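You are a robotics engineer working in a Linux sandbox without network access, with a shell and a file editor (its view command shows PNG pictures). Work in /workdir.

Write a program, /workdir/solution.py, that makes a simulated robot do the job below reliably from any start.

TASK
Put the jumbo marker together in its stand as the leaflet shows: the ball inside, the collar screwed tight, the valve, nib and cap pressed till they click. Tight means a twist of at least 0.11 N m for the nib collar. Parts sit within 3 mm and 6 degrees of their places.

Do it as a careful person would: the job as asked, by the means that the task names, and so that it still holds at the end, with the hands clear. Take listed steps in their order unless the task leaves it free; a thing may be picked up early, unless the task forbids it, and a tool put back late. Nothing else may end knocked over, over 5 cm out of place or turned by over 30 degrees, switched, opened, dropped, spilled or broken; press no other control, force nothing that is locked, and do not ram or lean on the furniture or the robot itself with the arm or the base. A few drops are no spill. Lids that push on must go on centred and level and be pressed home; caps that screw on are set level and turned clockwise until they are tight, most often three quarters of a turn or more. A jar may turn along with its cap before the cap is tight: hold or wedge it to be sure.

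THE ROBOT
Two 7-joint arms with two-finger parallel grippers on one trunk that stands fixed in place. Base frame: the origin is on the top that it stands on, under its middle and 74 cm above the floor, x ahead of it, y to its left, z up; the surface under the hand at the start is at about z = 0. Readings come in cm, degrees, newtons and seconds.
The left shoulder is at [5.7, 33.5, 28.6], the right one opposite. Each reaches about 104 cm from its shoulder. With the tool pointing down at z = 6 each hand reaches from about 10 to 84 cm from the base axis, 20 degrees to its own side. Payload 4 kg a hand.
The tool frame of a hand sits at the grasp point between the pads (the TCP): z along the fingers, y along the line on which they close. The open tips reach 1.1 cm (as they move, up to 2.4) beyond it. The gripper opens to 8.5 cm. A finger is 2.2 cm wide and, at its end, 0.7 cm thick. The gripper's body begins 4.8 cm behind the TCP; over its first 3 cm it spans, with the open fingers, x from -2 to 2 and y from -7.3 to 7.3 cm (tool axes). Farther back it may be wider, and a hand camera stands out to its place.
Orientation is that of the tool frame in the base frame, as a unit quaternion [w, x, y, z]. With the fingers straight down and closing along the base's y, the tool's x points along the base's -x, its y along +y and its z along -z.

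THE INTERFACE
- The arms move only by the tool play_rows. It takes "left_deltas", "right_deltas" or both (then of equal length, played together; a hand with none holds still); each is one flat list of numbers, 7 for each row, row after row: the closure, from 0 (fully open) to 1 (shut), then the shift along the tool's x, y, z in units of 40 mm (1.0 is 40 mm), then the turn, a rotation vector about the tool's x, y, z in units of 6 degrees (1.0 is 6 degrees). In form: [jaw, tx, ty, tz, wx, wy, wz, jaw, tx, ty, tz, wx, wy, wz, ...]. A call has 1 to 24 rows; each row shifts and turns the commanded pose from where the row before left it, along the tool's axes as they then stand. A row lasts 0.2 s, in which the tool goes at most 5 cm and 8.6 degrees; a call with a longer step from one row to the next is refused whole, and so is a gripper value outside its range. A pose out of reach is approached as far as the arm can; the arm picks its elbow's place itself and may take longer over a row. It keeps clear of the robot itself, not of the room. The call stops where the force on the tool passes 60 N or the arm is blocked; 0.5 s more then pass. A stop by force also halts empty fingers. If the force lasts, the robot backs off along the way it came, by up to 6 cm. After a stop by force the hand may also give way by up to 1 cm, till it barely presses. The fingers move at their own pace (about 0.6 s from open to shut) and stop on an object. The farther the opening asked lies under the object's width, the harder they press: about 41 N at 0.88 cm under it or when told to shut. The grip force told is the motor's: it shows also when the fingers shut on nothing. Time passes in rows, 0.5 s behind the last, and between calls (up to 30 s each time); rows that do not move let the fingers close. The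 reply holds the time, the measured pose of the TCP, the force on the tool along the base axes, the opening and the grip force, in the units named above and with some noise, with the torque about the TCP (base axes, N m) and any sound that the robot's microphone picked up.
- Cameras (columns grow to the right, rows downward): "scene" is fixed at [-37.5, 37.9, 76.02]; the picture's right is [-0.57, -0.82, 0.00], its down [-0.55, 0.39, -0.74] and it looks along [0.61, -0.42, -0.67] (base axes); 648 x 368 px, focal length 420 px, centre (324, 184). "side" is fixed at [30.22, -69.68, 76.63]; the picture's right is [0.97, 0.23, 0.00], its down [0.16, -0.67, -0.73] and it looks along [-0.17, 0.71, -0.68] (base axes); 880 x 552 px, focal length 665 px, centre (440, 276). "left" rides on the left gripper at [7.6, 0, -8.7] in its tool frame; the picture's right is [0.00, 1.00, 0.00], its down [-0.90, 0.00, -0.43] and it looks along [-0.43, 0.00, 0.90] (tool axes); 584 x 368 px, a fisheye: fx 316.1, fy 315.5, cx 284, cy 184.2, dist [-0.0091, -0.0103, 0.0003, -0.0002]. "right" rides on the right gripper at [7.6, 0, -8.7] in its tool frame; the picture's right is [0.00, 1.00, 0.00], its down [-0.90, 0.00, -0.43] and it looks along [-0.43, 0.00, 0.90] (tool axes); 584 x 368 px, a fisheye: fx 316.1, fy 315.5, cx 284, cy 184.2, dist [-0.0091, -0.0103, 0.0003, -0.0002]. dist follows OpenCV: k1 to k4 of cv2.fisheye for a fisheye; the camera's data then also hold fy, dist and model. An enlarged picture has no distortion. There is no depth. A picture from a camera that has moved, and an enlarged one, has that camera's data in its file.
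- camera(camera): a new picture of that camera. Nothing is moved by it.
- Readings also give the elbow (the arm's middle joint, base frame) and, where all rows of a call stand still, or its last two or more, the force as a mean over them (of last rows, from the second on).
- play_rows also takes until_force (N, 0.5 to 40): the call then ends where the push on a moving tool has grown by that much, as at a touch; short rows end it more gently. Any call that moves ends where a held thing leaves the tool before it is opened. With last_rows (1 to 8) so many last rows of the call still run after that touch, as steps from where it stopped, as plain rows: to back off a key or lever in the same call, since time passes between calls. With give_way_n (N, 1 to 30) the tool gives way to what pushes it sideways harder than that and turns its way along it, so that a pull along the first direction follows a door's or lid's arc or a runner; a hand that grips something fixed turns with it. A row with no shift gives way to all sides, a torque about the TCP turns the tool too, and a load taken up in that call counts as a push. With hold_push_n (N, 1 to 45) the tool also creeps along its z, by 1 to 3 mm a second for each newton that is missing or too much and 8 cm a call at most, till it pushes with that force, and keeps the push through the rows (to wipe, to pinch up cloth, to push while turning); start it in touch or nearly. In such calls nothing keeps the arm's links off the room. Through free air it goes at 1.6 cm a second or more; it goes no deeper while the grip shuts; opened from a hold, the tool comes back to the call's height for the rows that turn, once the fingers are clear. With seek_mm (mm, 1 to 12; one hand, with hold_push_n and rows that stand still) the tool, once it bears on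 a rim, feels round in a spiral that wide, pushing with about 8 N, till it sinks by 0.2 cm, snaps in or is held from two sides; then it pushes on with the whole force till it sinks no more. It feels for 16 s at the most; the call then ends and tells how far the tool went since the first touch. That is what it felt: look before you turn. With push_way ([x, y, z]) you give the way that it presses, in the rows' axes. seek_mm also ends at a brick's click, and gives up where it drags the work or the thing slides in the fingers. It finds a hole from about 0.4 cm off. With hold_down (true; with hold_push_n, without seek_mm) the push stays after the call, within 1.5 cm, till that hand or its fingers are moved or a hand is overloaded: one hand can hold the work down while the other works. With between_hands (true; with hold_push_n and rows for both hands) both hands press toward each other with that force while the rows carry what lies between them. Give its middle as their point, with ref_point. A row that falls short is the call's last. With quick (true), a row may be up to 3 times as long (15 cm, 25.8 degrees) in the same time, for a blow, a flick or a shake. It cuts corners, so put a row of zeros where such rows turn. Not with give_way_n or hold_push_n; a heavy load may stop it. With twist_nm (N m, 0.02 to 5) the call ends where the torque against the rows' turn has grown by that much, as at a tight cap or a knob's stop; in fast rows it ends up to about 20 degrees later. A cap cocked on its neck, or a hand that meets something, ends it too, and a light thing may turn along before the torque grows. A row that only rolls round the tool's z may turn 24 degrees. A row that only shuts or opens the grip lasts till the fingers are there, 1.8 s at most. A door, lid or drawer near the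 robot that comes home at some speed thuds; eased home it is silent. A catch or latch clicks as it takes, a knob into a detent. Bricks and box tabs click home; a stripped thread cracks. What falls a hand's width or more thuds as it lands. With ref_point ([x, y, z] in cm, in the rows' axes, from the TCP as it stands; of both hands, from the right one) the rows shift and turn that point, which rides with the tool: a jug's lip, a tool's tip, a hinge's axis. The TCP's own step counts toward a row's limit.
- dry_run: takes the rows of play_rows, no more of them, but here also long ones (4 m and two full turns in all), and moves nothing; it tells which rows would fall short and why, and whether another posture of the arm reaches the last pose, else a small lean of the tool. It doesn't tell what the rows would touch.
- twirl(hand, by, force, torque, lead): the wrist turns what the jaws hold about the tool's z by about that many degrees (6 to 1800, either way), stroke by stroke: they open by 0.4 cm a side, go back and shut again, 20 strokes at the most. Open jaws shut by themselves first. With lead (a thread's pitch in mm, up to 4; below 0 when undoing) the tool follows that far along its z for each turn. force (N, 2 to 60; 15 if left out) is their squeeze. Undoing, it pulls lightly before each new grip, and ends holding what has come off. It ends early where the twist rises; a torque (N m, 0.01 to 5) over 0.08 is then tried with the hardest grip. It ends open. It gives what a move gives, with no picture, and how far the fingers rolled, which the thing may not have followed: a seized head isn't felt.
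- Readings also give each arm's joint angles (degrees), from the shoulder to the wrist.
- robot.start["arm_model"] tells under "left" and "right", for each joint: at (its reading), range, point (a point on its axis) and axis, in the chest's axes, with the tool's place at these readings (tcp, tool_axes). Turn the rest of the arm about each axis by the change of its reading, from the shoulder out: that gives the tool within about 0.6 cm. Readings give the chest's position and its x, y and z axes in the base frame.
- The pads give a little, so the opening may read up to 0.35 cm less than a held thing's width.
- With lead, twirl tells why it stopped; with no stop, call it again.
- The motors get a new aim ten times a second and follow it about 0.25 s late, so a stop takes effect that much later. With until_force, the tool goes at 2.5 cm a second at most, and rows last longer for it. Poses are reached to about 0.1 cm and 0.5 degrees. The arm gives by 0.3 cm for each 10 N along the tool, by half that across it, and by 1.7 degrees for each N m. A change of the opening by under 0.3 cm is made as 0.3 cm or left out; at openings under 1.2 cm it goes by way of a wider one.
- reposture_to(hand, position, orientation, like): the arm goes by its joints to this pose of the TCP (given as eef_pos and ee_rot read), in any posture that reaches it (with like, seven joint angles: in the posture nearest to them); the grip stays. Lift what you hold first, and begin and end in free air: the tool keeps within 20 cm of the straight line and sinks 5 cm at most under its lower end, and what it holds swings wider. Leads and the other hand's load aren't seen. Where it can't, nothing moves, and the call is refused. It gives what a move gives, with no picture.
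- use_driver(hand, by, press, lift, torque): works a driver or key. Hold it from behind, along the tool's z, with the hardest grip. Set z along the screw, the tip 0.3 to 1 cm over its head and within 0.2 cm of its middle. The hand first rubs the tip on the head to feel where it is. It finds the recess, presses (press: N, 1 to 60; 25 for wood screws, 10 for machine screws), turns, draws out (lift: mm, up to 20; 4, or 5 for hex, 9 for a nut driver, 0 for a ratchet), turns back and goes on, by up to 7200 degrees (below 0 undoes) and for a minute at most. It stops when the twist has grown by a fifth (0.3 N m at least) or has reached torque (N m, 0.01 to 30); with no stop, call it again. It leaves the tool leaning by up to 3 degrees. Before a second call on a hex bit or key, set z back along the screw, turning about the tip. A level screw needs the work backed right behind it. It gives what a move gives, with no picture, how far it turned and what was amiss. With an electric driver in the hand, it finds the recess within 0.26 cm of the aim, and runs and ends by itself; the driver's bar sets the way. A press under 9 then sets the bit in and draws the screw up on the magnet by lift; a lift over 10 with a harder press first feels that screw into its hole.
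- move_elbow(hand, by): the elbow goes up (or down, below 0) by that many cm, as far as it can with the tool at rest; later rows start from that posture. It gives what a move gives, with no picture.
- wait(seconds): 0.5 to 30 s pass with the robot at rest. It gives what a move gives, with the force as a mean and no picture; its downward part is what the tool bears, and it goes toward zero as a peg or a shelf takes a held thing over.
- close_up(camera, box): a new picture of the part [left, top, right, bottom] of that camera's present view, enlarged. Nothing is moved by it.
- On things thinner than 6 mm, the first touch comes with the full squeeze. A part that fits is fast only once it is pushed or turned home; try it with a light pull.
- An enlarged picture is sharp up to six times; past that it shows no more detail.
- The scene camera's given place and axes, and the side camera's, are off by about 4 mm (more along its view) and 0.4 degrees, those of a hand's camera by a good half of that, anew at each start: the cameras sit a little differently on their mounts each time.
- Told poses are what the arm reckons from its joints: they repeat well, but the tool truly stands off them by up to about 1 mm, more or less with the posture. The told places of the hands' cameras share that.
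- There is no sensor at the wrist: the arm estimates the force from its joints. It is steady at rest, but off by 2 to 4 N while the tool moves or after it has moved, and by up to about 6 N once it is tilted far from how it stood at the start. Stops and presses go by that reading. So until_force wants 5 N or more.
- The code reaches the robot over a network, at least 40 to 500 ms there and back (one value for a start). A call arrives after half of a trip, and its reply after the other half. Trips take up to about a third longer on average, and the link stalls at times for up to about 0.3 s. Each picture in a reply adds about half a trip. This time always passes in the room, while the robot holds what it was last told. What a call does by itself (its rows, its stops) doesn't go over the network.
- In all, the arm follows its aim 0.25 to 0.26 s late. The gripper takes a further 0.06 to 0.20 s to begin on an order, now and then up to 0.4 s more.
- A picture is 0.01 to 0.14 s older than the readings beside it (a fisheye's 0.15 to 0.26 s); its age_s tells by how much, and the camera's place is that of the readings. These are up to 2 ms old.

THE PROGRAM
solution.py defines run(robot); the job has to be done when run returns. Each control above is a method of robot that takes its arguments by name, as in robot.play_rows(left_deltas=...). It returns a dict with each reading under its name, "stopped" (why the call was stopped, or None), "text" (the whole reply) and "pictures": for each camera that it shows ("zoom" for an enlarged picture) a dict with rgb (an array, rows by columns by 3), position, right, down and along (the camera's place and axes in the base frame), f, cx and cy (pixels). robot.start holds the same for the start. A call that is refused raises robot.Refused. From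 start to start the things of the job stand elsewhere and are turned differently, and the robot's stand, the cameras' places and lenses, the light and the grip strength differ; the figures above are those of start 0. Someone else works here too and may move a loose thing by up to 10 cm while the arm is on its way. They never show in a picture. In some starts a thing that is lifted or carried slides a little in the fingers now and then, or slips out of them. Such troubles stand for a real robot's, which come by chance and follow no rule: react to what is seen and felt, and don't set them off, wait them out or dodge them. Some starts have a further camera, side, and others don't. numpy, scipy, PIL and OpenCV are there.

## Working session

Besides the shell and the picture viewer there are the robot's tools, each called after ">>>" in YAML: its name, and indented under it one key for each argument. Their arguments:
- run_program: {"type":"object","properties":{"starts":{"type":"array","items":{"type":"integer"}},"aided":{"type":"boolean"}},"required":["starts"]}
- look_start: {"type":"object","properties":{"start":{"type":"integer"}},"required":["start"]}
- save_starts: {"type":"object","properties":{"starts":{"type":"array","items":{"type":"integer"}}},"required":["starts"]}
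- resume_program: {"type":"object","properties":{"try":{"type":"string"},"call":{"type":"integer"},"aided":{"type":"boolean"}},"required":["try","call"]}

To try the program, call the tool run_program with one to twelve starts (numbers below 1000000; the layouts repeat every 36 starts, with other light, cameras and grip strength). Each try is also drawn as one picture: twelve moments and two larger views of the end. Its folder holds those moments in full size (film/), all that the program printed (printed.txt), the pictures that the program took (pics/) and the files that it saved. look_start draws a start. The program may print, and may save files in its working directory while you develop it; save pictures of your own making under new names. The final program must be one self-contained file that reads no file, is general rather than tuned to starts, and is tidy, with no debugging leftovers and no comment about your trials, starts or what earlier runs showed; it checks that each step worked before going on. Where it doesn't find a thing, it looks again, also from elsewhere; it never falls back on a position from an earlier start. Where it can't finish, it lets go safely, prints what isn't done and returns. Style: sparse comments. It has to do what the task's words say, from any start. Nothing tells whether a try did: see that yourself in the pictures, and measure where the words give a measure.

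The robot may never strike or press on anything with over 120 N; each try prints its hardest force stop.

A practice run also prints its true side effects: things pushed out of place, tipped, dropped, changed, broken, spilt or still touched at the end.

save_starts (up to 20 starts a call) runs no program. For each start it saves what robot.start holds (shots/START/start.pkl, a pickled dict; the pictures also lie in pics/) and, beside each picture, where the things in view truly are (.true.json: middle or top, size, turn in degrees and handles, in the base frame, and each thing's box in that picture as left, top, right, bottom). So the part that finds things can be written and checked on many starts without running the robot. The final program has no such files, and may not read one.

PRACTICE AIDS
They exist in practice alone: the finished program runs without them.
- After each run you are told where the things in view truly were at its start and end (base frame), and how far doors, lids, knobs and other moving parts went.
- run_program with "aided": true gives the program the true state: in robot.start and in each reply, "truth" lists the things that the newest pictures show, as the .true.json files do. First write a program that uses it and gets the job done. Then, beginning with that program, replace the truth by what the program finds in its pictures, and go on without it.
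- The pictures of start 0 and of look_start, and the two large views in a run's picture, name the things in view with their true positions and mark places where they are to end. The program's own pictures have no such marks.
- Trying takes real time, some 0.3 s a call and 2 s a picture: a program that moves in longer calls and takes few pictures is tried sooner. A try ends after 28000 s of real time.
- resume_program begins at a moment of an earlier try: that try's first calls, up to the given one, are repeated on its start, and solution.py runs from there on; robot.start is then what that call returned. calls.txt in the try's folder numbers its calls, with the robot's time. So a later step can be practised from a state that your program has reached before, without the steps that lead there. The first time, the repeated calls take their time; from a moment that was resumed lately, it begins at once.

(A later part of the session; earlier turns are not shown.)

```bash
cd /workdir; cat > tools/tab.py <<'E'
import json,glob,pickle,os,sys
names=['marker barrel','marker parts board','parts block','mixing ball','pump valve','nib collar','felt nib','jumbo cap','jumbo marker leaflet']
for s in sorted(int(x) for x in os.listdir('shots')):
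    T={}
    for f in glob.glob(f'shots/{s}/pics/*.true.json'):
        for t in json.load(open(f))['things']: T[t['name']]=t
    d=pickle.load(open(f'shots/{s}/start.pkl','rb'))
    P=d['pictures']
    print('==',s,'side' in P, d['left_eef_pos'],d['right_eef_pos'],d['chest position'][2], P['scene']['position'], P['left']['f'],[n for n in T if n not in names and n!='marker stand'])
    print('   ',' | '.join('%s %s y%d t%d'%(n.split()[-1],tuple(T[n]['centre']),T[n]['yaw'],T[n]['tilt']) if n in T else n+' ??' for n in names))
E
python3 tools/tab.py; grep -h -o '{"name": "[^"]*", "[^c][^}]*}' shots/*/pics/*.true.json | sort | uniq | head
```

```text
== 0 True [44.31, 31.38, 30.61] [45.57, -6.02, 36.63] 28.57 [-37.5   37.9   76.02] 316.1 []
    barrel (17.8, 4.3, 7.4) y-78 t0 | board (21.7, 5.2, 0.6) y-78 t0 | block (16.6, 19.4, 1.8) y-78 t0 | ball (21.6, 20.5, 2.9) y-78 t0 | valve (3.1, 21.9, 1.0) y-25 t83 | collar (14.3, -11.6, 2.5) y82 t99 | nib (15.7, 15.6, 1.8) y-98 t90 | cap (28.8, -26.9, 1.4) y89 t90 | leaflet (50.3, 15.7, 13.3) y-77 t0
== 1 True [37.46, 26.63, 32.17] [37.25, -5.27, 34.44] 28.6 [-16.64 -33.58  85.2 ] 316.1 []
    barrel (20.0, 1.5, 7.4) y-94 t0 | board (24.0, 1.2, 0.6) y-94 t0 | block (23.0, 16.3, 1.8) y-94 t0 | ball (28.2, 16.0, 2.9) y-94 t0 | valve (24.8, 21.1, 2.1) y124 t83 | collar (9.1, -12.4, 1.3) y134 t99 | nib (16.1, 25.8, 1.8) y-143 t90 | cap (22.8, -20.7, 2.6) y-106 t90 | leaflet (50.9, 4.1, 13.3) y-86 t0
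== 2 True [36.88, 7.45, 38.87] [44.34, -31.48, 35.22] 28.58 [-36.47 -36.35  75.96] 316.1 ['gift box', 'window handle']
    barrel (18.8, -0.2, 7.4) y-98 t0 | board (22.8, -0.7, 0.6) y-98 t0 | block (22.9, 14.4, 1.8) y-98 t0 | ball (28.0, 13.7, 2.9) y-98 t0 | valve (19.3, -7.7, 2.1) y-150 t83 | collar (13.6, -17.3, 2.5) y-109 t99 | nib (24.8, -3.6, 1.8) y-178 t90 | cap (20.8, -12.7, 2.6) y63 t90 | leaflet (50.2, -2.4, 13.3) y-107 t0
== 3 True [36.75, 7.75, 40.64] [47.15, -27.02, 30.16] 28.58 [53.27 52.74 70.68] 316.1 ['gift box', 'window handle']
    barrel (15.4, 1.1, 7.4) y-85 t0 | board (19.3, 1.5, 0.6) y-85 t0 | block (16.0, 16.3, 1.8) y-85 t0 | ball (21.2, 16.7, 2.9) y-85 t0 | valve (22.8, -9.2, 2.1) y-24 t83 | collar (15.8, -6.8, 2.5) y158 t99 | nib (22.5, -5.2, 1.8) y146 t90 | cap (28.4, -21.3, 2.6) y152 t91 | leaflet (48.6, 9.2, 13.3) y-85 t0
== 4 True [39.77, 23.0, 33.12] [37.22, -5.29, 34.39] 28.57 [ 38.59 -58.25  74.16] 316.1 []
    barrel (21.0, 7.5, 7.4) y-94 t0 | board (25.0, 7.2, 0.6) y-94 t0 | block (24.0, 22.3, 1.8) y-94 t0 | ball (29.2, 22.0, 2.9) y-94 t0 | valve (14.5, -2.7, 2.1) y-6 t83 | collar (22.2, 14.9, 2.5) y-71 t99 | nib (18.9, -2.2, 1.8) y132 t90 | cap (23.5, -13.6, 2.6) y-49 t90 | leaflet (52.1, -4.8, 13.3) y-89 t0
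== 5 True [36.31, 9.72, 39.42] [41.64, -19.5, 37.84] 28.58 [-16.55  35.95  83.29] 316.1 ['gift box']
    barrel (18.5, -0.2, 7.4) y-88 t0 | board (22.4, -0.1, 0.6) y-88 t0 | block (19.9, 14.8, 1.8) y-88 t0 | ball (25.1, 15.0, 2.9) y-88 t0 | valve (24.2, 6.4, 2.2) y-102 t83 | collar (22.9, -27.3, 1.3) y-70 t99 | nib (6.0, -13.4, 0.6) y-156 t90 | cap (20.6, 6.2, 2.6) y-82 t90 | leaflet (51.1, -5.0, 13.3) y-79 t0
== 6 True [38.68, 24.83, 35.63] [44.37, -12.12, 31.35] 28.58 [-34.05 -23.84  75.64] 316.1 []
    barrel (16.9, -1.0, 7.4) y-121 t0 | board (20.3, -3.1, 0.6) y-121 t0 | block (26.4, 10.8, 1.8) y-121 t0 | ball (30.8, 8.1, 2.9) y-121 t0 | valve (25.8, 23.8, 0.9) y114 t83 | collar (11.1, -8.4, 2.5) y-164 t99 | nib (18.9, 16.3, 1.8) y164 t90 | cap (11.8, -24.4, 2.6) y137 t91 | leaflet (46.7, -15.6, 13.3) y-118 t0
== 7 True [54.3, 1.83, 32.31] [46.87, -51.04, 31.26] 28.57 [-31.06 -24.3   73.62] 316.1 []
    barrel (31.4, -16.7, 7.4) y-35 t0 | board (33.7, -13.5, 0.6) y-35 t0 | parts block ?? | ball (23.3, -2.2, 2.9) y-35 t0 | valve (28.9, -8.2, 2.1) y-58 t83 | collar (50.1, -28.7, 2.5) y-127 t99 | nib (13.3, -12.2, 1.8) y-175 t90 | cap (57.7, -24.6, 2.0) y-85 t74 | leaflet (54.0, 5.5, 13.3) y-39 t0
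== 8 True [34.57, 30.32, 40.59] [36.93, -7.43, 34.1] 28.57 [-22.57 -31.02  85.67] 316.1 []
    barrel (18.2, -1.9, 7.4) y-97 t0 | board (22.2, -2.3, 0.6) y-97 t0 | block (22.0, 12.8, 1.8) y-97 t0 | ball (27.2, 12.2, 2.9) y-97 t0 | valve (10.9, 18.3, 0.9) y174 t83 | collar (21.6, -9.2, 2.5) y123 t99 | nib (23.2, 22.6, 1.4) y77 t60 | cap (14.2, -14.4, 2.6) y-47 t90 | leaflet (50.6, -3.0, 13.3) y-94 t0
== 9 True [37.84, 26.09, 36.8] [36.72, -7.99, 34.61] 28.58 [-17.19 -27.26  87.3 ] 316.1 []
    barrel (22.8, 0.4, 7.4) y-103 t0 | board (26.7, -0.5, 0.6) y-103 t0 | block (28.0, 14.6, 1.8) y-103 t0 | ball (33.1, 13.4, 2.9) y-103 t0 | valve (23.0, 25.7, 1.6) y68 t47 | collar (13.2, -20.1, 2.5) y127 t99 | nib (14.6, 19.4, 0.6) y169 t90 | cap (25.6, -12.4, 2.6) y43 t90 | leaflet (53.4, -9.4, 13.3) y-112 t0
== 10 True [42.8, 16.99, 36.49] [36.03, -10.67, 36.95] 28.59 [ 27.28 -60.83  78.59] 316.1 []
    barrel (18.8, -3.2, 7.4) y-100 t0 | board (22.7, -3.9, 0.6) y-100 t0 | block (23.4, 11.3, 1.8) y-100 t0 | ball (28.5, 10.3, 2.9) y-100 t0 | valve (21.5, 19.1, 2.1) y69 t83 | collar (15.3, -24.2, 2.5) y47 t99 | nib (10.7, 14.2, 0.6) y-14 t90 | cap (17.4, -11.7, 2.6) y-63 t90 | leaflet (51.7, -3.4, 13.3) y-91 t0
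== 11 True [41.23, 35.49, 34.4] [37.52, -2.57, 39.28] 28.59 [-14.19 -37.81  83.21] 316.1 []
    barrel (21.1, 4.8, 7.4) y-91 t0 | board (25.1, 4.7, 0.6) y-91 t0 | block (23.2, 19.8, 1.8) y-91 t0 | ball (28.4, 19.7, 2.9) y-91 t0 | valve (21.3, 24.5, 2.1) y102 t83 | collar (26.8, -15.5, 2.5) y87 t99 | nib (14.5, 22.4, 1.8) y130 t90 | cap (24.8, -4.6, 2.6) y-26 t90 | leaflet (53.4, 12.9, 13.3) y-88 t0
== 12 True [53.87, -6.93, 31.11] [48.98, -52.79, 32.85] 28.57 [-41.19  -6.86  68.99] 316.1 []
    barrel (24.9, -18.9, 7.4) y-43 t0 | board (27.6, -16.0, 0.6) y-43 t0 | parts block ?? | ball (18.8, -3.4, 2.9) y-43 t0 | valve (29.9, -15.2, 2.1) y-127 t83 | collar (33.2, -34.0, 2.5) y137 t99 | nib (17.5, -13.6, 1.8) y-131 t90 | cap (30.4, -24.0, 2.6) y86 t90 | leaflet (41.1, 8.3, 13.3) y-50 t0
== 13 True [40.84, 44.66, 30.5] [37.08, 6.3, 28.05] 28.57 [-21.7  -23.94  88.58] 316.1 []
    barrel (21.0, 9.8, 7.4) y-88 t0 | board (25.0, 10.0, 0.6) y-88 t0 | block (22.4, 24.9, 1.8) y-88 t0 | ball (27.6, 25.1, 2.9) y-88 t0 | valve (25.0, 34.7, 1.6) y105 t47 | collar (9.3, 25.6, 1.3) y145 t99 | nib (24.3, -0.1, 1.8) y160 t90 | cap (22.2, -12.9, 2.6) y138 t90 | leaflet (53.0, 5.0, 13.3) y-92 t0
== 14 True [52.55, 42.08, 31.35] [36.99, -7.0, 36.43] 28.57 [-22.08 -21.76  90.06] 316.1 []
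    barrel (22.1, 7.1, 7.4) y-103 t0 | board (26.0, 6.2, 0.6) y-103 t0 | block (27.6, 21.2, 1.8) y-103 t0 | ball (32.6, 20.0, 2.9) y-103 t0 | valve (7.2, -6.8, 0.9) y135 t83 | collar (17.9, -4.2, 2.5) y137 t99 | nib (19.3, 28.4, 1.8) y116 t90 | cap (26.2, -17.0, 2.6) y149 t91 | leaflet (52.5, -3.9, 13.3) y-93 t0
== 15 True [54.11, -5.39, 31.15] [38.74, -49.26, 37.73] 28.59 [-32.75 -14.68  70.82] 316.1 []
    barrel (27.5, -15.3, 7.4) y-36 t0 | board (29.9, -12.0, 0.6) y-36 t0 | parts block ?? | ball (19.5, -0.7, 2.9) y-36 t0 | valve (22.1, -8.2, 2.1) y164 t83 | collar (42.4, -26.6, 2.5) y-69 t99 | nib (32.2, -20.1, 1.8) y-83 t90 | cap (48.8, -22.0, 2.6) y8 t90 | leaflet (42.0, 13.5, 13.3) y-27 t0
== 16 True [41.74, 19.25, 33.04] [49.06, -23.36, 32.09] 28.59 [-13.26 -40.9   92.27] 316.1 ['gift box']
    barrel (15.5, 1.6, 7.4) y-90 t0 | board (19.5, 1.6, 0.6) y-90 t0 | block (17.5, 16.6, 1.8) y-90 t0 | ball (22.7, 16.6, 2.9) y-90 t0 | valve (9.2, -8.5, 2.1) y-54 t83 | collar (16.4, -20.7, 2.5) y-124 t99 | nib (15.1, 25.1, 1.8) y-151 t90 | cap (9.5, -15.5, 2.6) y13 t90 | leaflet (49.7, 5.5, 13.3) y-86 t0
== 17 True [34.41, 15.25, 38.49] [41.35, -20.11, 33.58] 28.59 [69.53 34.27 73.97] 316.1 []
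    barrel (19.6, 0.7, 7.4) y-95 t0 | board (23.5, 0.4, 0.6) y-95 t0 | block (22.9, 15.5, 1.8) y-95 t0 | ball (28.0, 15.1, 2.9) y-95 t0 | valve (26.9, 24.9, 1.6) y98 t45 | collar (12.4, -14.6, 2.5) y-58 t99 | nib (16.8, -11.0, 1.8) y-125 t90 | cap (18.7, -19.5, 2.6) y-178 t90 | leaflet (51.2, 0.4, 13.3) y-90 t0
== 18 True [35.02, 13.57, 39.69] [42.02, -18.63, 32.44] 28.57 [51.2  58.84 64.66] 316.1 ['gift box']
    barrel (18.6, 1.1, 7.4) y-88 t0 | board (22.6, 1.3, 0.6) y-88 t0 | block (20.0, 16.2, 1.8) y-88 t0 | ball (25.2, 16.4, 2.9) y-88 t0 | valve (17.2, 19.8, 2.1) y54 t83 | collar (18.2, -20.4, 2.5) y172 t99 | nib (24.1, -5.9, 1.8) y129 t90 | cap (24.8, -12.3, 2.6) y76 t90 | leaflet (49.8, 8.9, 13.3) y-83 t0
== 19 True [43.82, 32.14, 31.93] [36.6, -8.81, 39.2] 28.58 [-45.72 -57.76  96.52] 316.1 []
    barrel (17.4, 4.3, 7.4) y-90 t0 | board (21.4, 4.3, 0.6) y-90 t0 | block (19.4, 19.3, 1.8) y-90 t0 | ball (24.6, 19.3, 2.9) y-90 t0 | valve (21.0, -13.1, 2.1) y156 t83 | collar (18.2, -4.8, 2.5) y-158 t99 | nib (26.7, 28.0, 1.8) y-147 t90 | cap (9.9, -16.5, 2.6) y-25 t89 | leaflet (49.2, 6.5, 13.3) y-100 t0
== 20 True [41.27, 20.27, 39.17] [48.34, -24.81, 29.97] 28.59 [-14.66 -34.69  87.83] 316.1 ['gift box']
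    barrel (18.4, -2.1, 7.4) y-97 t0 | marker parts board ?? | block (22.1, 12.6, 1.8) y-97 t0 | ball (27.3, 12.0, 2.9) y-97 t0 | valve (23.6, 5.8, 2.1) y54 t83 | collar (13.8, -22.0, 2.5) y53 t99 | nib (25.0, 25.7, 0.6) y48 t90 | cap (22.7, -15.0, 2.6) y143 t90 | leaflet (49.4, 2.2, 13.3) y-101 t0
== 21 True [43.35, 15.3, 32.6] [40.92, -20.97, 35.83] 28.56 [-36.55 -45.84 118.24] 316.1 ['gift box']
    barrel (14.6, 0.8, 7.4) y-93 t0 | board (18.6, 0.6, 0.6) y-93 t0 | block (17.5, 15.7, 1.8) y-93 t0 | ball (22.7, 15.4, 2.9) y-93 t0 | valve (12.6, 23.4, 2.2) y-124 t83 | collar (25.2, -22.3, 2.5) y16 t99 | nib (20.8, 4.0, 1.8) y-104 t90 | cap (15.3, -14.4, 2.6) y-132 t90 | leaflet (49.2, 5.0, 13.3) y-96 t0
== 22 True [30.51, 22.02, 40.37] [36.59, -8.85, 40.4] 28.58 [56.21 31.22 85.45] 316.1 []
    barrel (20.2, 6.9, 7.4) y-91 t0 | board (24.2, 6.9, 0.6) y-91 t0 | block (22.5, 21.9, 1.8) y-91 t0 | ball (27.7, 21.8, 2.9) y-91 t0 | valve (12.8, 20.5, 2.1) y-134 t83 | collar (18.1, -13.4, 2.5) y-141 t99 | nib (24.2, -2.7, 1.8) y-69 t90 | cap (29.3, -16.4, 2.6) y140 t91 | leaflet (51.0, 2.7, 13.3) y-94 t0
== 23 True [33.86, 31.09, 36.27] [37.59, -0.4, 35.27] 28.58 [-20.18  46.45  82.39] 316.1 []
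    barrel (15.7, 3.0, 7.4) y-82 t0 | board (19.7, 3.6, 0.6) y-82 t0 | block (15.7, 18.2, 1.8) y-82 t0 | ball (20.8, 18.9, 2.9) y-82 t0 | valve (15.2, 11.8, 2.2) y-136 t83 | collar (14.7, -13.7, 2.5) y-69 t99 | nib (11.2, 22.9, 1.8) y120 t90 | cap (15.3, -7.3, 2.6) y-79 t90 | leaflet (48.2, 7.5, 13.3) y-89 t0
== 24 True [38.51, 49.59, 34.0] [37.34, 4.65, 36.25] 28.57 [-13.41  21.44 108.71] 316.1 []
    barrel (21.6, 3.4, 7.4) y-100 t0 | board (25.5, 2.6, 0.6) y-100 t0 | block (26.2, 17.8, 1.8) y-100 t0 | ball (31.4, 16.8, 2.9) y-100 t0 | valve (31.4, 28.7, 0.9) y74 t83 | collar (13.0, 17.6, 1.3) y-128 t99 | nib (25.3, 21.8, 1.8) y-103 t90 | cap (20.9, -17.1, 2.6) y91 t90 | leaflet (50.1, -9.6, 13.3) y-101 t0
== 25 True [38.07, 49.86, 37.29] [37.24, 5.24, 32.91] 28.59 [-19.5  -41.16  68.27] 316.1 []
    barrel (19.1, 5.8, 7.4) y-95 t0 | board (23.1, 5.5, 0.6) y-95 t0 | block (22.3, 20.6, 1.8) y-95 t0 | ball (27.5, 20.2, 2.9) y-95 t0 | valve (19.5, 15.6, 2.1) y67 t83 | collar (13.2, -3.6, 2.5) y-78 t99 | nib (11.4, 27.2, 0.6) y-99 t90 | cap (23.1, 13.2, 2.6) y74 t90 | leaflet (49.6, 8.1, 13.3) y-96 t0
== 26 True [36.12, 10.53, 37.38] [42.37, -17.62, 31.5] 28.57 [31.48 48.61 82.01] 316.1 ['gift box']
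    barrel (15.7, -0.8, 7.4) y-82 t0 | board (19.6, -0.2, 0.6) y-82 t0 | block (15.4, 14.3, 1.8) y-82 t0 | ball (20.6, 15.1, 2.9) y-82 t0 | valve (21.9, -17.5, 2.1) y-151 t83 | collar (24.2, -23.3, 2.5) y-32 t99 | nib (23.3, 23.4, 1.8) y149 t90 | cap (19.8, -8.3, 2.6) y33 t90 | leaflet (47.0, 4.0, 13.3) y-92 t0
== 27 True [54.27, -1.97, 30.83] [36.93, -46.45, 39.06] 28.58 [-19.48  18.31  86.26] 316.1 ['gift box', 'window handle']
    barrel (18.5, -6.8, 7.4) y-81 t0 | board (22.4, -6.2, 0.6) y-81 t0 | parts block ?? | ball (23.1, 9.2, 2.9) y-81 t0 | valve (16.3, -15.2, 2.1) y169 t83 | collar (30.7, -37.6, 1.3) y-144 t99 | nib (21.6, -13.4, 1.8) y111 t90 | cap (22.1, -19.7, 2.6) y158 t90 | leaflet (47.5, 4.3, 13.3) y-85 t0
== 28 True [35.16, 13.39, 39.18] [40.31, -22.14, 38.58] 28.57 [67.08 39.65 65.32] 316.1 []
    barrel (21.1, -0.6, 7.4) y-104 t0 | board (25.0, -1.6, 0.6) y-104 t0 | block (26.8, 13.4, 1.8) y-104 t0 | ball (31.8, 12.1, 2.9) y-104 t0 | valve (27.1, 19.5, 2.2) y64 t83 | collar (19.8, -33.7, 1.3) y63 t99 | nib (23.5, 9.8, 1.8) y114 t90 | cap (9.6, -27.0, 1.4) y30 t90 | leaflet (52.0, -6.5, 13.3) y-99 t0
== 29 True [41.27, 35.28, 30.51] [37.28, -5.03, 31.39] 28.58 [-14.36 -30.15  90.5 ] 316.1 []
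    barrel (22.6, 1.3, 7.4) y-104 t0 | board (26.5, 0.3, 0.6) y-104 t0 | block (28.1, 15.4, 1.8) y-104 t0 | ball (33.1, 14.2, 2.9) y-104 t0 | valve (27.5, 23.2, 2.1) y131 t83 | collar (19.6, -15.3, 2.5) y143 t99 | nib (21.4, 24.4, 1.8) y-150 t90 | cap (31.1, 9.3, 2.6) y53 t90 | leaflet (52.9, -9.4, 13.3) y-101 t0
== 30 True [35.04, 13.69, 39.1] [42.16, -18.4, 34.28] 28.59 [-37.51 -52.96 110.8 ] 316.1 ['gift box']
    barrel (20.1, 6.8, 7.4) y-104 t0 | board (23.9, 5.8, 0.6) y-104 t0 | block (25.8, 20.8, 1.8) y-104 t0 | ball (30.8, 19.5, 2.9) y-104 t0 | valve (5.9, -5.3, 1.0) y148 t83 | collar (18.1, -10.4, 2.5) y67 t99 | nib (24.3, -2.8, 1.8) y133 t90 | cap (14.7, -15.3, 2.6) y-9 t90 | leaflet (54.2, 2.6, 13.3) y-106 t0
== 31 True [45.85, -3.7, 41.04] [36.74, -50.83, 37.66] 28.6 [-9.9  23.02 93.55] 316.1 ['gift box']
    barrel (18.5, -13.5, 7.4) y-80 t0 | marker parts board ?? | parts block ?? | ball (23.1, 2.5, 2.9) y-80 t0 | valve (24.0, -6.6, 2.1) y-25 t83 | collar (20.3, -34.9, 2.5) y95 t99 | nib (26.9, -21.9, 1.8) y-103 t90 | cap (26.1, -35.1, 2.6) y-133 t89 | leaflet (47.4, 3.4, 13.3) y-85 t0
== 32 True [51.49, 39.18, 34.1] [43.38, -15.32, 35.78] 28.58 [35.18 85.92 66.58] 316.1 ['gift box']
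    barrel (19.9, 4.1, 7.4) y-89 t0 | board (23.9, 4.1, 0.6) y-89 t0 | parts block ?? | ball (26.9, 19.2, 2.9) y-89 t0 | valve (12.9, 31.5, 1.0) y92 t83 | collar (13.2, -9.5, 2.5) y-79 t99 | nib (20.1, -4.2, 1.8) y149 t90 | cap (20.3, -17.2, 2.6) y78 t90 | leaflet (52.2, 2.4, 13.3) y-90 t0
== 33 True [43.93, 13.64, 31.53] [32.73, -18.52, 40.58] 28.58 [ 39.53 -68.12  61.28] 316.1 []
    barrel (17.7, -4.1, 7.4) y-99 t0 | board (21.7, -4.8, 0.6) y-99 t0 | block (22.0, 10.4, 1.8) y-99 t0 | ball (27.1, 9.6, 2.9) y-99 t0 | valve (14.7, 21.4, 1.6) y84 t47 | collar (8.3, -19.8, 2.5) y-30 t99 | nib (24.3, 1.5, 1.8) y-138 t90 | cap (20.7, -12.0, 2.6) y117 t90 | leaflet (49.7, -12.5, 13.3) y-102 t0
== 34 True [43.24, 33.06, 39.99] [37.33, -4.85, 38.2] 28.58 [ 34.91 -57.19  84.11] 316.1 ['window handle']
    barrel (18.4, 3.8, 7.4) y-84 t0 | board (22.4, 4.2, 0.6) y-84 t0 | parts block ?? | ball (23.9, 19.5, 2.9) y-84 t0 | valve (5.3, 21.8, 0.9) y-145 t83 | collar (19.5, -7.6, 2.5) y-113 t99 | nib (18.1, 13.6, 1.8) y-92 t90 | cap (27.4, -19.1, 2.6) y178 t90 | leaflet (49.7, 14.0, 13.3) y-91 t0
== 35 True [34.61, 14.75, 40.08] [43.63, -14.49, 32.56] 28.59 [-38.96 -55.63 101.65] 316.1 []
    barrel (18.8, -0.3, 7.4) y-99 t0 | board (22.8, -0.9, 0.6) y-99 t0 | block (23.1, 14.2, 1.8) y-99 t0 | ball (28.2, 13.4, 2.9) y-99 t0 | valve (19.4, -9.4, 2.1) y-135 t83 | collar (18.7, 7.3, 2.5) y-172 t99 | nib (25.4, 18.3, 1.8) y91 t90 | cap (13.1, -20.9, 2.6) y-15 t90 | leaflet (50.5, -6.8, 13.3) y-103 t0
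== 36 True [48.38, 37.24, 30.59] [36.97, -6.88, 36.04] 28.58 [ 45.74 -74.96  68.54] 316.1 []
    barrel (17.8, 4.3, 7.4) y-78 t0 | board (21.7, 5.2, 0.6) y-78 t0 | parts block ?? | ball (21.6, 20.5, 2.9) y-78 t0 | valve (3.1, 21.9, 1.0) y-25 t83 | collar (14.3, -11.6, 2.5) y82 t99 | nib (15.7, 15.6, 1.8) y-98 t90 | cap (28.8, -26.9, 1.4) y89 t90 | leaflet (50.3, 15.7, 13.3) y-77 t0
== 37 True [48.87, 40.25, 30.48] [37.39, -4.41, 30.89] 28.59 [32.1  83.84 69.74] 316.1 []
    barrel (20.0, 1.5, 7.4) y-94 t0 | board (24.0, 1.2, 0.6) y-94 t0 | block (23.0, 16.3, 1.8) y-94 t0 | ball (28.2, 16.0, 2.9) y-94 t0 | valve (24.9, 21.1, 2.1) y124 t83 | collar (9.0, -12.4, 1.3) y134 t99 | nib (16.2, 25.7, 1.8) y-143 t90 | cap (22.8, -20.7, 2.6) y-106 t90 | leaflet (50.9, 4.1, 13.3) y-86 t0
== 72 True [37.78, 26.19, 35.03] [45.32, -7.94, 31.61] 28.6 [-39.43  39.35  73.55] 316.1 ['window handle']
    barrel (17.8, 4.3, 7.4) y-78 t0 | board (21.7, 5.2, 0.6) y-78 t0 | block (16.6, 19.4, 1.8) y-78 t0 | ball (21.6, 20.5, 2.9) y-78 t0 | valve (3.1, 21.9, 1.0) y-25 t83 | collar (14.3, -11.6, 2.5) y82 t99 | nib (15.7, 15.6, 1.8) y-98 t90 | cap (28.8, -26.9, 1.4) y89 t90 | leaflet (50.3, 15.7, 13.3) y-77 t0
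== 73 True [45.81, 29.27, 34.69] [36.47, -9.24, 39.2] 28.58 [41.52 72.91 66.6 ] 316.1 []
    barrel (20.0, 1.5, 7.4) y-94 t0 | board (24.0, 1.2, 0.6) y-94 t0 | block (23.0, 16.3, 1.8) y-94 t0 | ball (28.2, 16.0, 2.9) y-94 t0 | valve (24.8, 21.1, 2.1) y124 t83 | collar (9.1, -12.4, 1.3) y134 t99 | nib (16.1, 25.8, 1.8) y-143 t90 | cap (22.8, -20.7, 2.6) y-106 t90 | leaflet (50.9, 4.1, 13.3) y-86 t0
```

```bash
cd /workdir; cat > tools/mont.py <<'E'
import sys,pickle,numpy as np
from PIL import Image
cam=sys.argv[1]; out=sys.argv[2]; ss=[int(x) for x in sys.argv[3:]]
ims=[Image.fromarray(pickle.load(open(f'shots/{s}/start.pkl','rb'))['pictures'][cam]['rgb']).resize((648,368)) for s in ss]
W=Image.new('RGB',(648*3,368*((len(ims)+2)//3)))
for i,im in enumerate(ims): W.paste(im,(648*(i%3),368*(i//3)))
W.save(out)
E
python3 tools/mont.py scene /tmp/a.png 1 2 3 4 5 6 7 8 9 12 13 15;python3 tools/mont.py side /tmp/b.png 1 2 3 4 5 6 7 8 9 12 13 15
```

```text
(no output)
```

View /tmp/a.png

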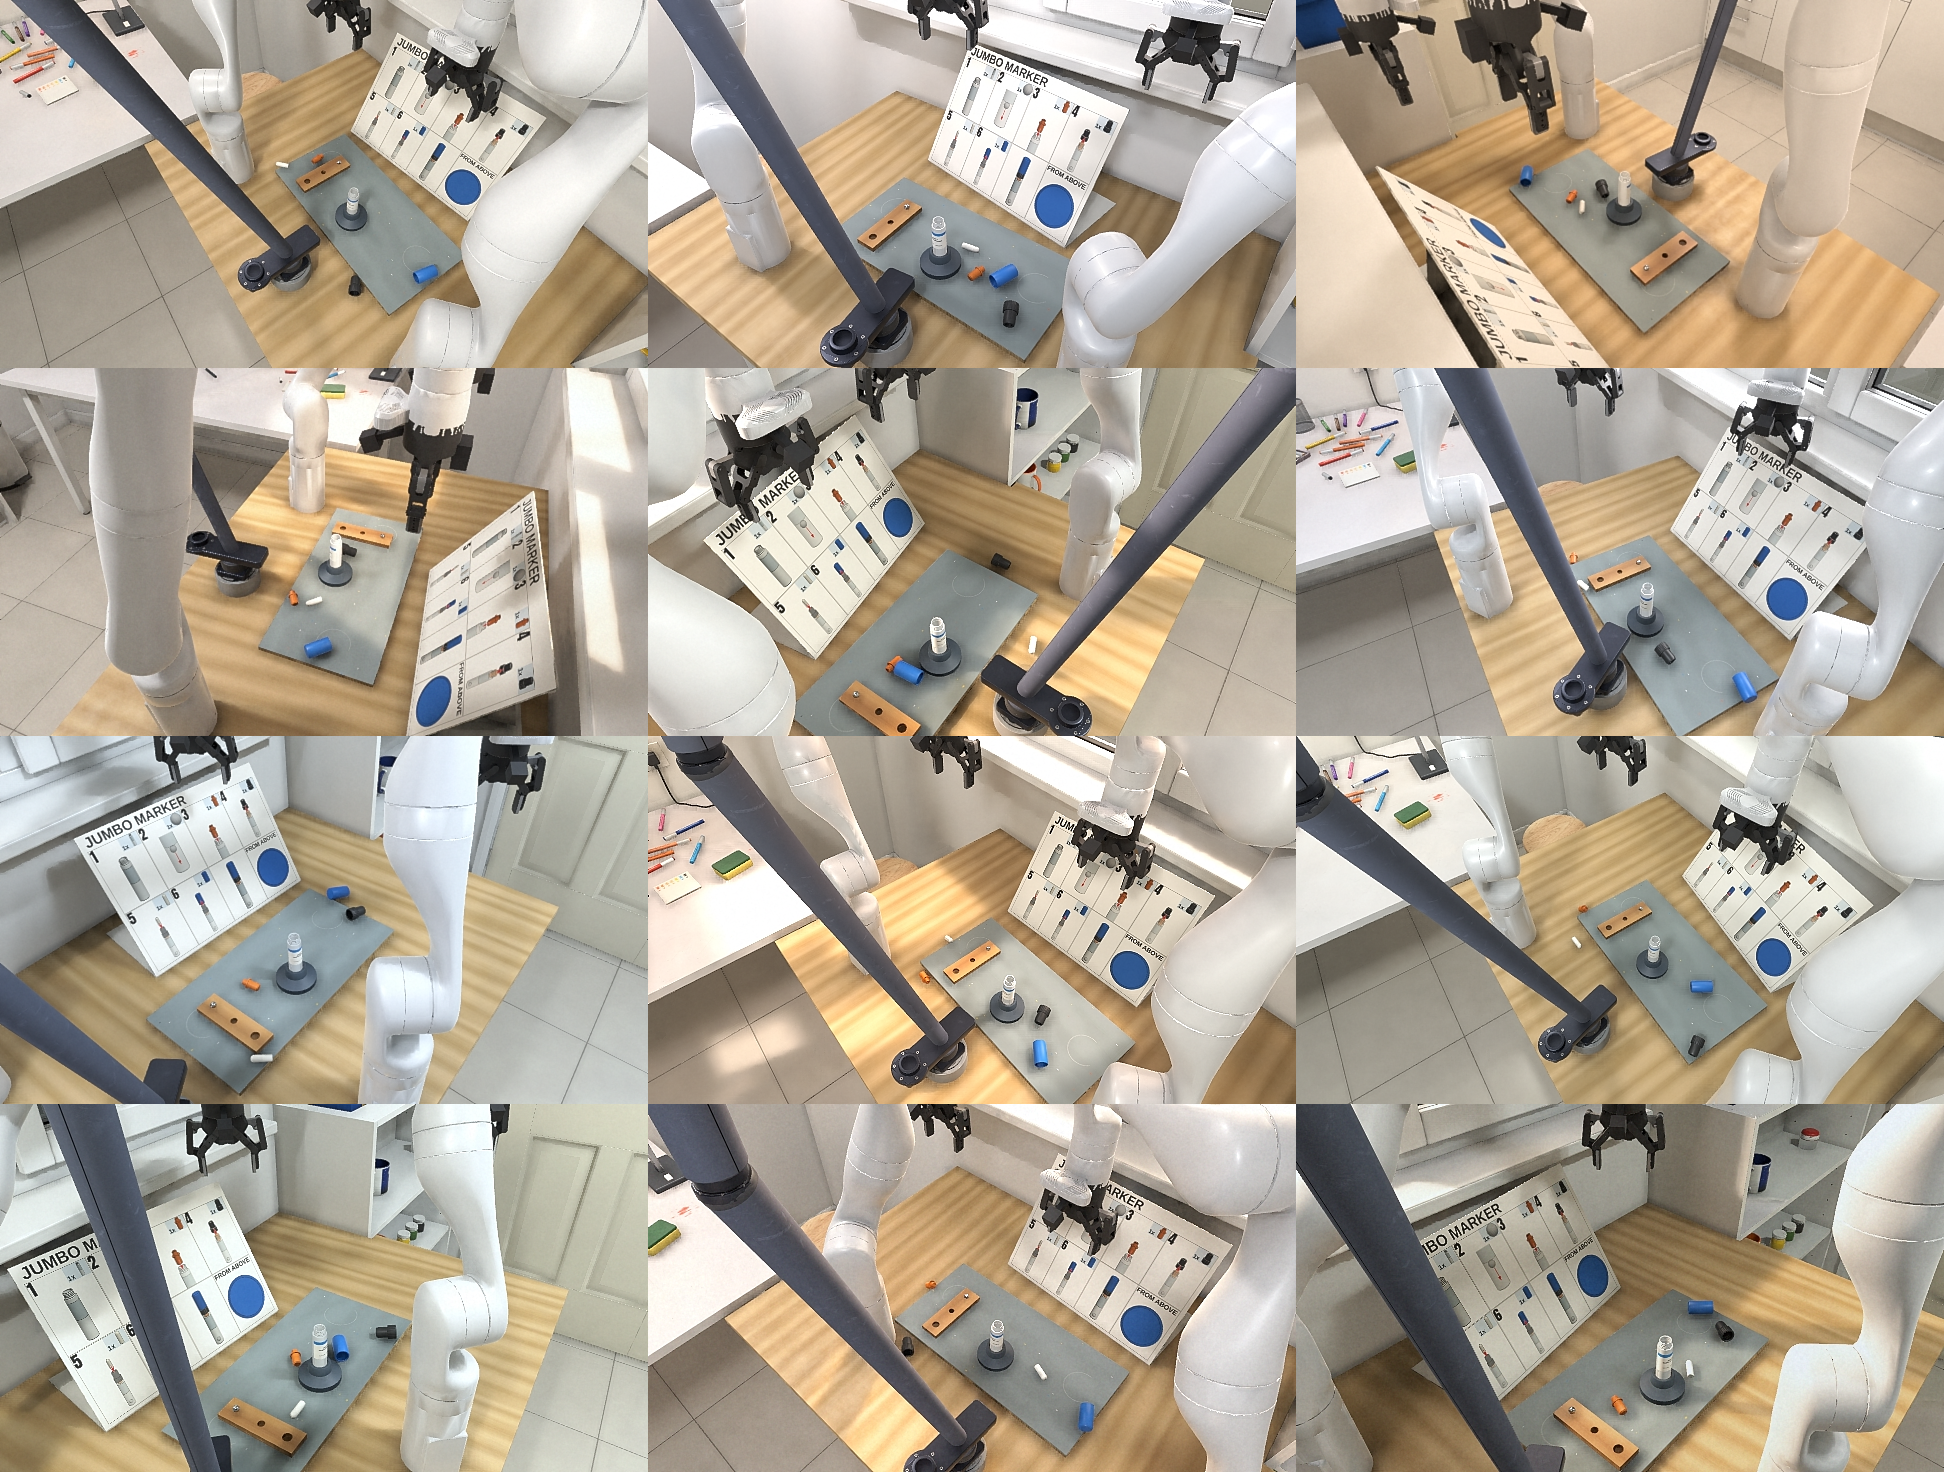

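View /tmp/b.png

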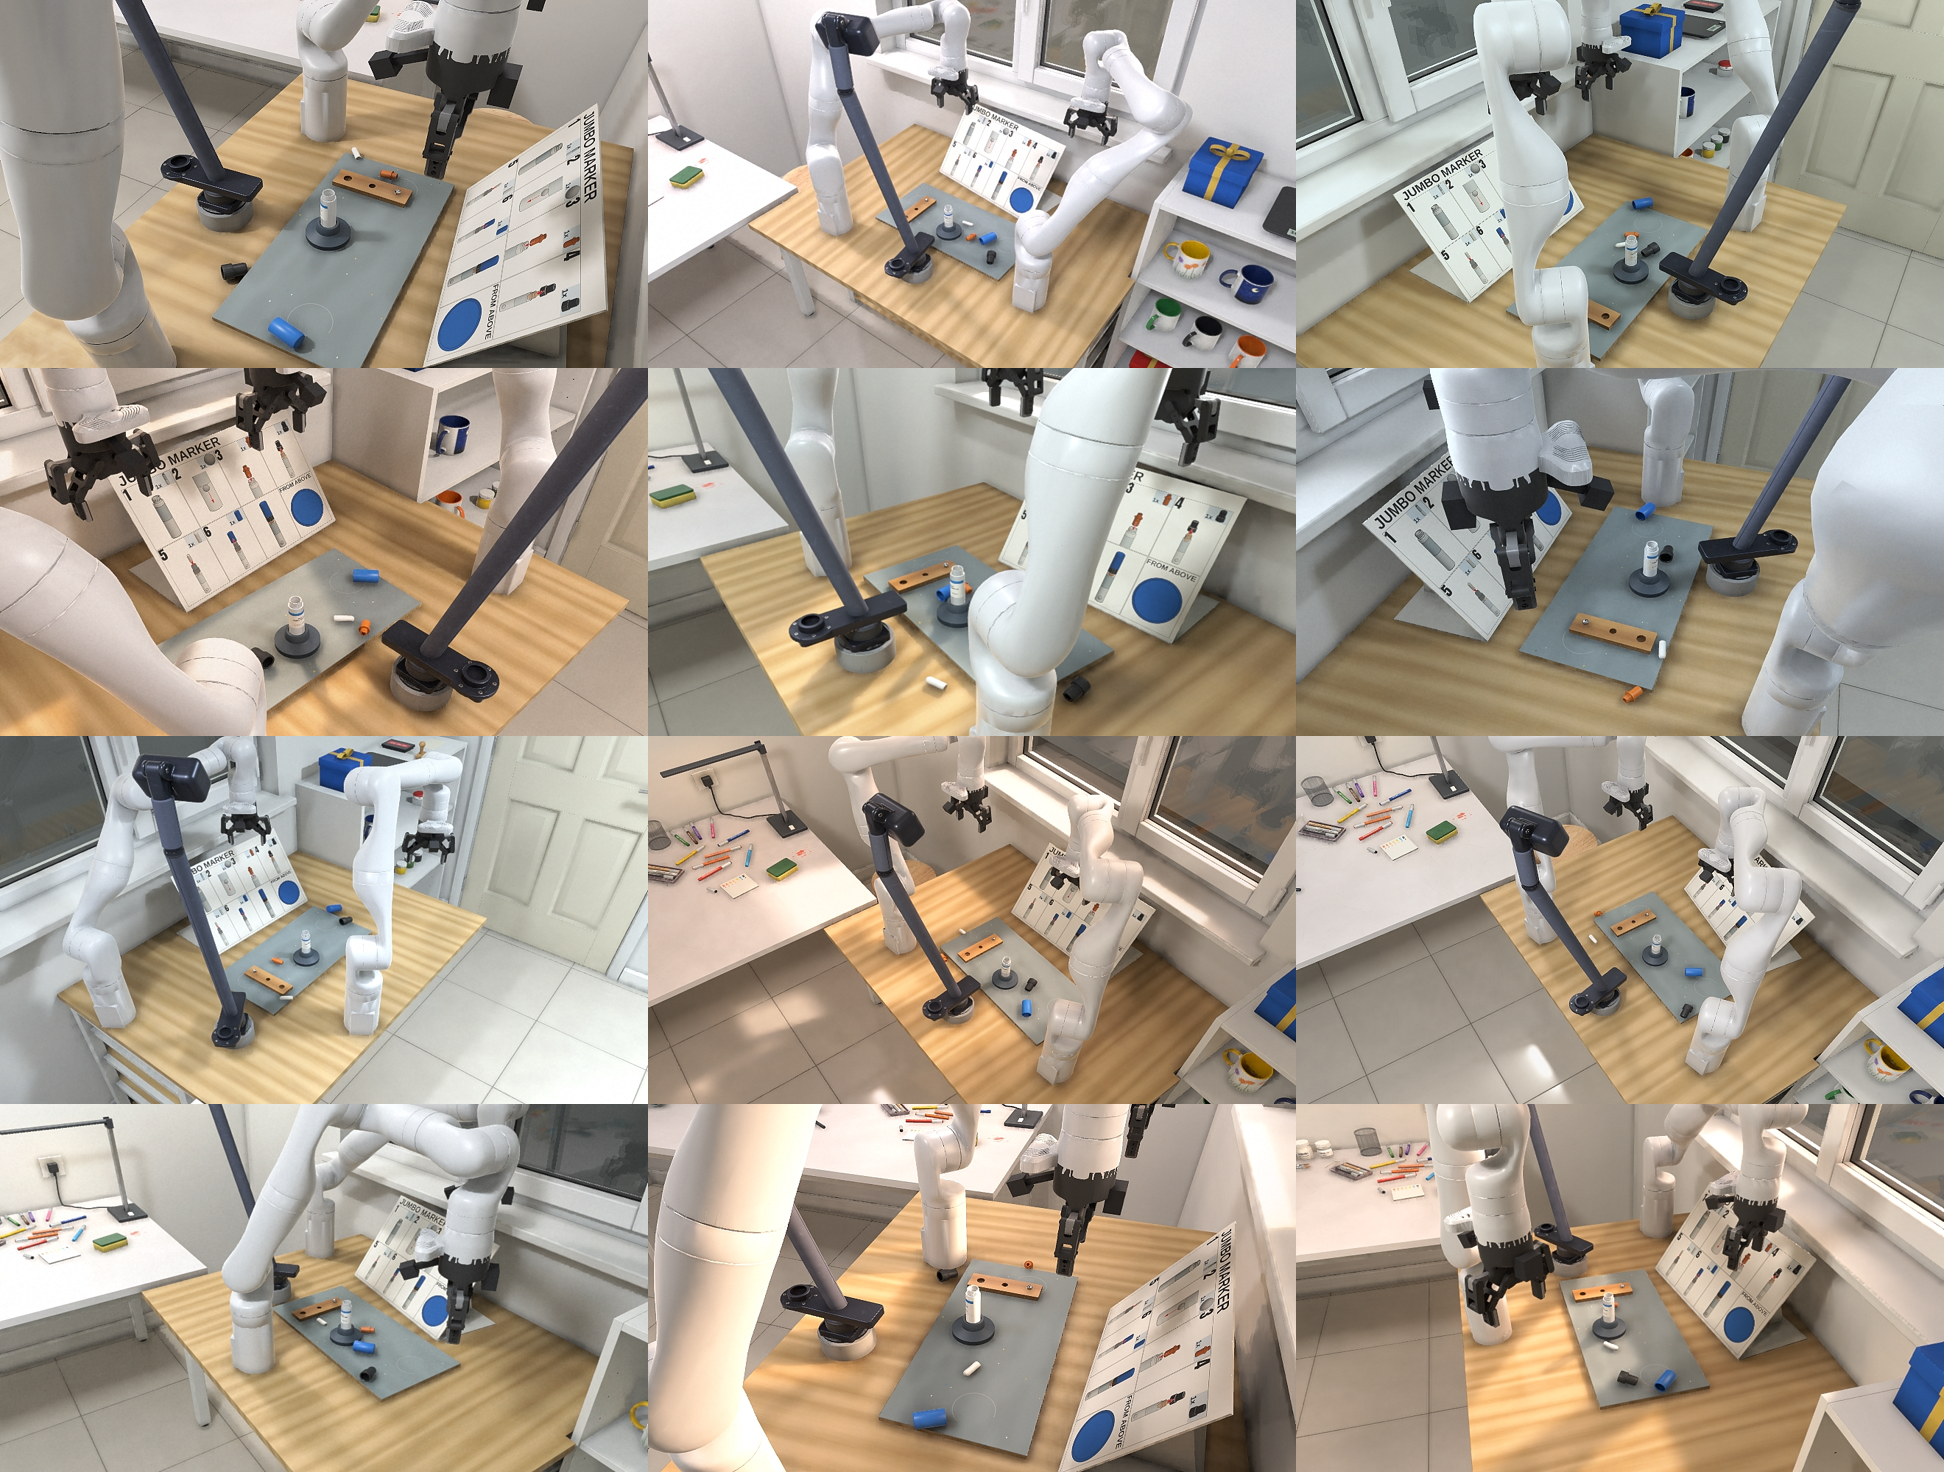

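```bash
cd /workdir; cat > solution.py <<'E'
import numpy as np
from PIL import Image
def run(robot):
    def z(cam,box,name):
        r=robot.close_up(camera=cam,box=box)
        p=r['pictures']['zoom']
        print(name,{k:(v if k!='rgb' else v.shape) for k,v in p.items()}, r['time_s'])
        Image.fromarray(p['rgb']).save(name+'.png')
        return r
    r=z('scene',[275,35,485,250],'leaf')
    print(r['text'])
    z('scene',[290,45,400,150],'leaf1')
    z('scene',[370,70,480,175],'leaf2')
    z('scene',[275,115,385,220],'leaf3')
    z('scene',[260,210,380,335],'parts')
    z('scene',[200,190,290,260],'block')
    z('left',[200,100,400,300],'lz')
E
```

```text
(no output)
```

>>> run_program:
  starts: [2]
  aided: true

```text
start 2: the program crashed; ended at 1 s after 1 calls; force stops 0; side effects: none; picture: runs/003_start2/film.png
truly, at the start (base frame, cm): mixing ball middle [28.0, 13.7, 2.9], turned -98.0 degrees; pump valve middle [19.3, -7.7, 2.1], turned -150.0 degrees; nib collar middle [13.6, -17.3, 2.5], turned -109.0 degrees; felt nib middle [24.8, -3.6, 1.8], turned -178.0 degrees; jumbo cap middle [20.8, -12.7, 2.6], turned 63.0 degrees; jumbo marker leaflet middle [50.2, -2.4, 13.3], turned -107.0 degrees; gift box middle [42.1, -67.6, 36.6], turned -98.0 degrees; marker barrel middle [18.8, -0.2, 7.4], turned -98.0 degrees; parts block middle [22.9, 14.4, 1.8], turned -98.0 degrees; marker stand middle [18.8, -0.2, 3.2], turned -98.0 degrees; marker parts board middle [22.8, -0.7, 0.6], turned -98.0 degrees; window handle middle [69.9, 1.3, 68.7], turned to 0.0 degrees (shut 0.0, open 90.0)
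truly, at the end (base frame, cm): mixing ball middle [28.0, 13.7, 2.9], turned -98.0 degrees; pump valve middle [19.3, -7.7, 2.1], turned -150.0 degrees; nib collar middle [13.6, -17.3, 2.5], turned -109.0 degrees; felt nib middle [24.8, -3.6, 1.8], turned -178.0 degrees; jumbo cap middle [20.8, -12.7, 2.6], turned 63.0 degrees; jumbo marker leaflet middle [50.2, -2.4, 13.3], turned -107.0 degrees; gift box middle [42.1, -67.6, 36.6], turned -98.0 degrees; marker barrel middle [18.8, -0.2, 7.4], turned -98.0 degrees; parts block middle [22.9, 14.4, 1.8], turned -98.0 degrees; marker stand middle [18.8, -0.2, 3.2], turned -98.0 degrees; marker parts board middle [22.8, -0.7, 0.6], turned -98.0 degrees; window handle middle [69.9, 1.3, 68.7], turned to 0.0 degrees (shut 0.0, open 90.0)
truly, parts that move: window handle turns from 0 (shut) to 90 (open) degrees: 0 at the start, 0 to 0 on the way, 0 at the end
Traceback (most recent call last):
  File "solution.py", line 10, in run
    r=z('scene',[275,35,485,250],'leaf')
  File "solution.py", line 7, in z
    print(name,{k:(v if k!='rgb' else v.shape) for k,v in p.items()}, r['time_s'])
                                                                      ~^^^^^^^^^^
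KeyError: 'time_s'
```

```bash
cd /workdir; sed -i "s/, r\['time_s'\])/, list(r))/" solution.py; ls runs/003_start2 runs/003_start2/*
```

```text
runs/003_start2/calls.txt
runs/003_start2/film.png
runs/003_start2/printed.txt
runs/003_start2/solution.py

runs/003_start2:
calls.txt
film
film.png
pics
printed.txt
solution.py

runs/003_start2/film:
00_0s.png
01_0s.png
02_0s.png
03_0s.png
04_0s.png
05_0s.png
06_1s.png
07_1s.png
08_1s.png
09_1s.png
10_1s.png
11_1s.png

runs/003_start2/pics:
000_left.json
000_left.png
000_right.json
000_right.png
000_scene.json
000_scene.png
000_side.json
000_side.png
001_zoom.json
001_zoom.png
```

>>> run_program:
  starts: [2]
  aided: true

```text
start 2: the program ran to its end; ended at 4 s after 7 calls; force stops 0; side effects: none; picture: runs/004_start2/film.png
truly, at the start (base frame, cm): mixing ball middle [28.0, 13.7, 2.9], turned -98.0 degrees; pump valve middle [19.3, -7.7, 2.1], turned -150.0 degrees; nib collar middle [13.6, -17.3, 2.5], turned -109.0 degrees; felt nib middle [24.8, -3.6, 1.8], turned -178.0 degrees; jumbo cap middle [20.8, -12.7, 2.6], turned 63.0 degrees; jumbo marker leaflet middle [50.2, -2.4, 13.3], turned -107.0 degrees; gift box middle [42.1, -67.6, 36.6], turned -98.0 degrees; marker barrel middle [18.8, -0.2, 7.4], turned -98.0 degrees; parts block middle [22.9, 14.4, 1.8], turned -98.0 degrees; marker stand middle [18.8, -0.2, 3.2], turned -98.0 degrees; marker parts board middle [22.8, -0.7, 0.6], turned -98.0 degrees; window handle middle [69.9, 1.3, 68.7], turned to 0.0 degrees (shut 0.0, open 90.0)
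truly, at the end (base frame, cm): mixing ball middle [28.0, 13.7, 2.9], turned -98.0 degrees; pump valve middle [19.3, -7.7, 2.1], turned -150.0 degrees; nib collar middle [13.6, -17.3, 2.5], turned -109.0 degrees; felt nib middle [24.8, -3.6, 1.8], turned -178.0 degrees; jumbo cap middle [20.8, -12.7, 2.6], turned 63.0 degrees; jumbo marker leaflet middle [50.2, -2.4, 13.3], turned -107.0 degrees; gift box middle [42.1, -67.6, 36.6], turned -98.0 degrees; marker barrel middle [18.8, -0.2, 7.4], turned -98.0 degrees; parts block middle [22.9, 14.4, 1.8], turned -98.0 degrees; marker stand middle [18.8, -0.2, 3.2], turned -98.0 degrees; marker parts board middle [22.8, -0.7, 0.6], turned -98.0 degrees; window handle middle [69.9, 1.3, 68.7], turned to 0.0 degrees (shut 0.0, open 90.0)
truly, parts that move: window handle turns from 0 (shut) to 90 (open) degrees: 0 at the start, 0 to 0 on the way, 0 at the end
: array([-36.47, -36.35,  75.96]), 'right': array([ 0.4632, -0.8863,  0.    ]), 'down': array([-0.5627, -0.2941, -0.7725]), 'along': array([ 0.6847,  0.3578, -0.635 ]), 'f': 865.3, 'cx': 228.1, 'cy': 255.0, 'age_s': 0.027, 'rgb': (368, 648, 3)} ['stopped', 'text', '1.71 times; it has an f, cx and cy of its own', 'truth', 'pictures']
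1.71 times; it has an f, cx and cy of its own
leaf1 {'position': array([-36.47, -36.35,  75.96]), 'right': array([ 0.4632, -0.8863,  0.    ]), 'down': array([-0.5627, -0.2941, -0.7725]), 'along': array([ 0.6847,  0.3578, -0.635 ]), 'f': 1771.8, 'cx': 250.4, 'cy': 487.2, 'age_s': 0.038, 'rgb': (368, 648, 3)} ['stopped', 'text', '3.51 times; it has an f, cx and cy of its own', 'truth', 'pictures']
leaf2 {'position': array([-36.47, -36.35,  75.96]), 'right': array([ 0.4632, -0.8863,  0.    ]), 'down': array([-0.5627, -0.2941, -0.7725]), 'along': array([ 0.6847,  0.3578, -0.635 ]), 'f': 1771.8, 'cx': -30.0, 'cy': 399.5, 'age_s': 0.025, 'rgb': (368, 648, 3)} ['stopped', 'text', '3.51 times; it has an f, cx and cy of its own', 'truth', 'pictures']
leaf3 {'position': array([-36.47, -36.35,  75.96]), 'right': array([ 0.4632, -0.8863,  0.    ]), 'down': array([-0.5627, -0.2941, -0.7725]), 'along': array([ 0.6847,  0.3578, -0.635 ]), 'f': 1771.8, 'cx': 303.0, 'cy': 241.8, 'age_s': 0.056, 'rgb': (368, 648, 3)} ['stopped', 'text', '3.51 times; it has an f, cx and cy of its own', 'truth', 'pictures']
parts {'position': array([-36.47, -36.35,  75.96]), 'right': array([ 0.4632, -0.8863,  0.    ]), 'down': array([-0.5627, -0.2941, -0.7725]), 'along': array([ 0.6847,  0.3578, -0.635 ]), 'f': 1488.3, 'cx': 335.8, 'cy': -76.5, 'age_s': 0.04, 'rgb': (368, 648, 3)} ['stopped', 'text', '2.94 times; it has an f, cx and cy of its own', 'truth', 'pictures']
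block {'position': array([-36.47, -36.35,  75.96]), 'right': array([ 0.4632, -0.8863,  0.    ]), 'down': array([-0.5627, -0.2941, -0.7725]), 'along': array([ 0.6847,  0.3578, -0.635 ]), 'f': 2657.7, 'cx': 739.3, 'cy': -31.5, 'age_s': 0.037, 'rgb': (368, 648, 3)} ['stopped', 'text', '5.26 times; it has an f, cx and cy of its own', 'truth', 'pictures']
lz {'position': array([29.28,  7.36, 47.65]), 'right': array([-1.3e-03,  1.0e+00, -6.0e-04]), 'down': array([0.9024, 0.0014, 0.4309]), 'along': array([ 4.309e-01, -1.000e-04, -9.024e-01]), 'f': 842.2, 'cx': 241.7, 'cy': 242.2, 'age_s': 0.214, 'rgb': (584, 584, 3)} ['stopped', 'text', '2.66 times; it has an f, cx and cy of its own', 'truth', 'pictures']
```

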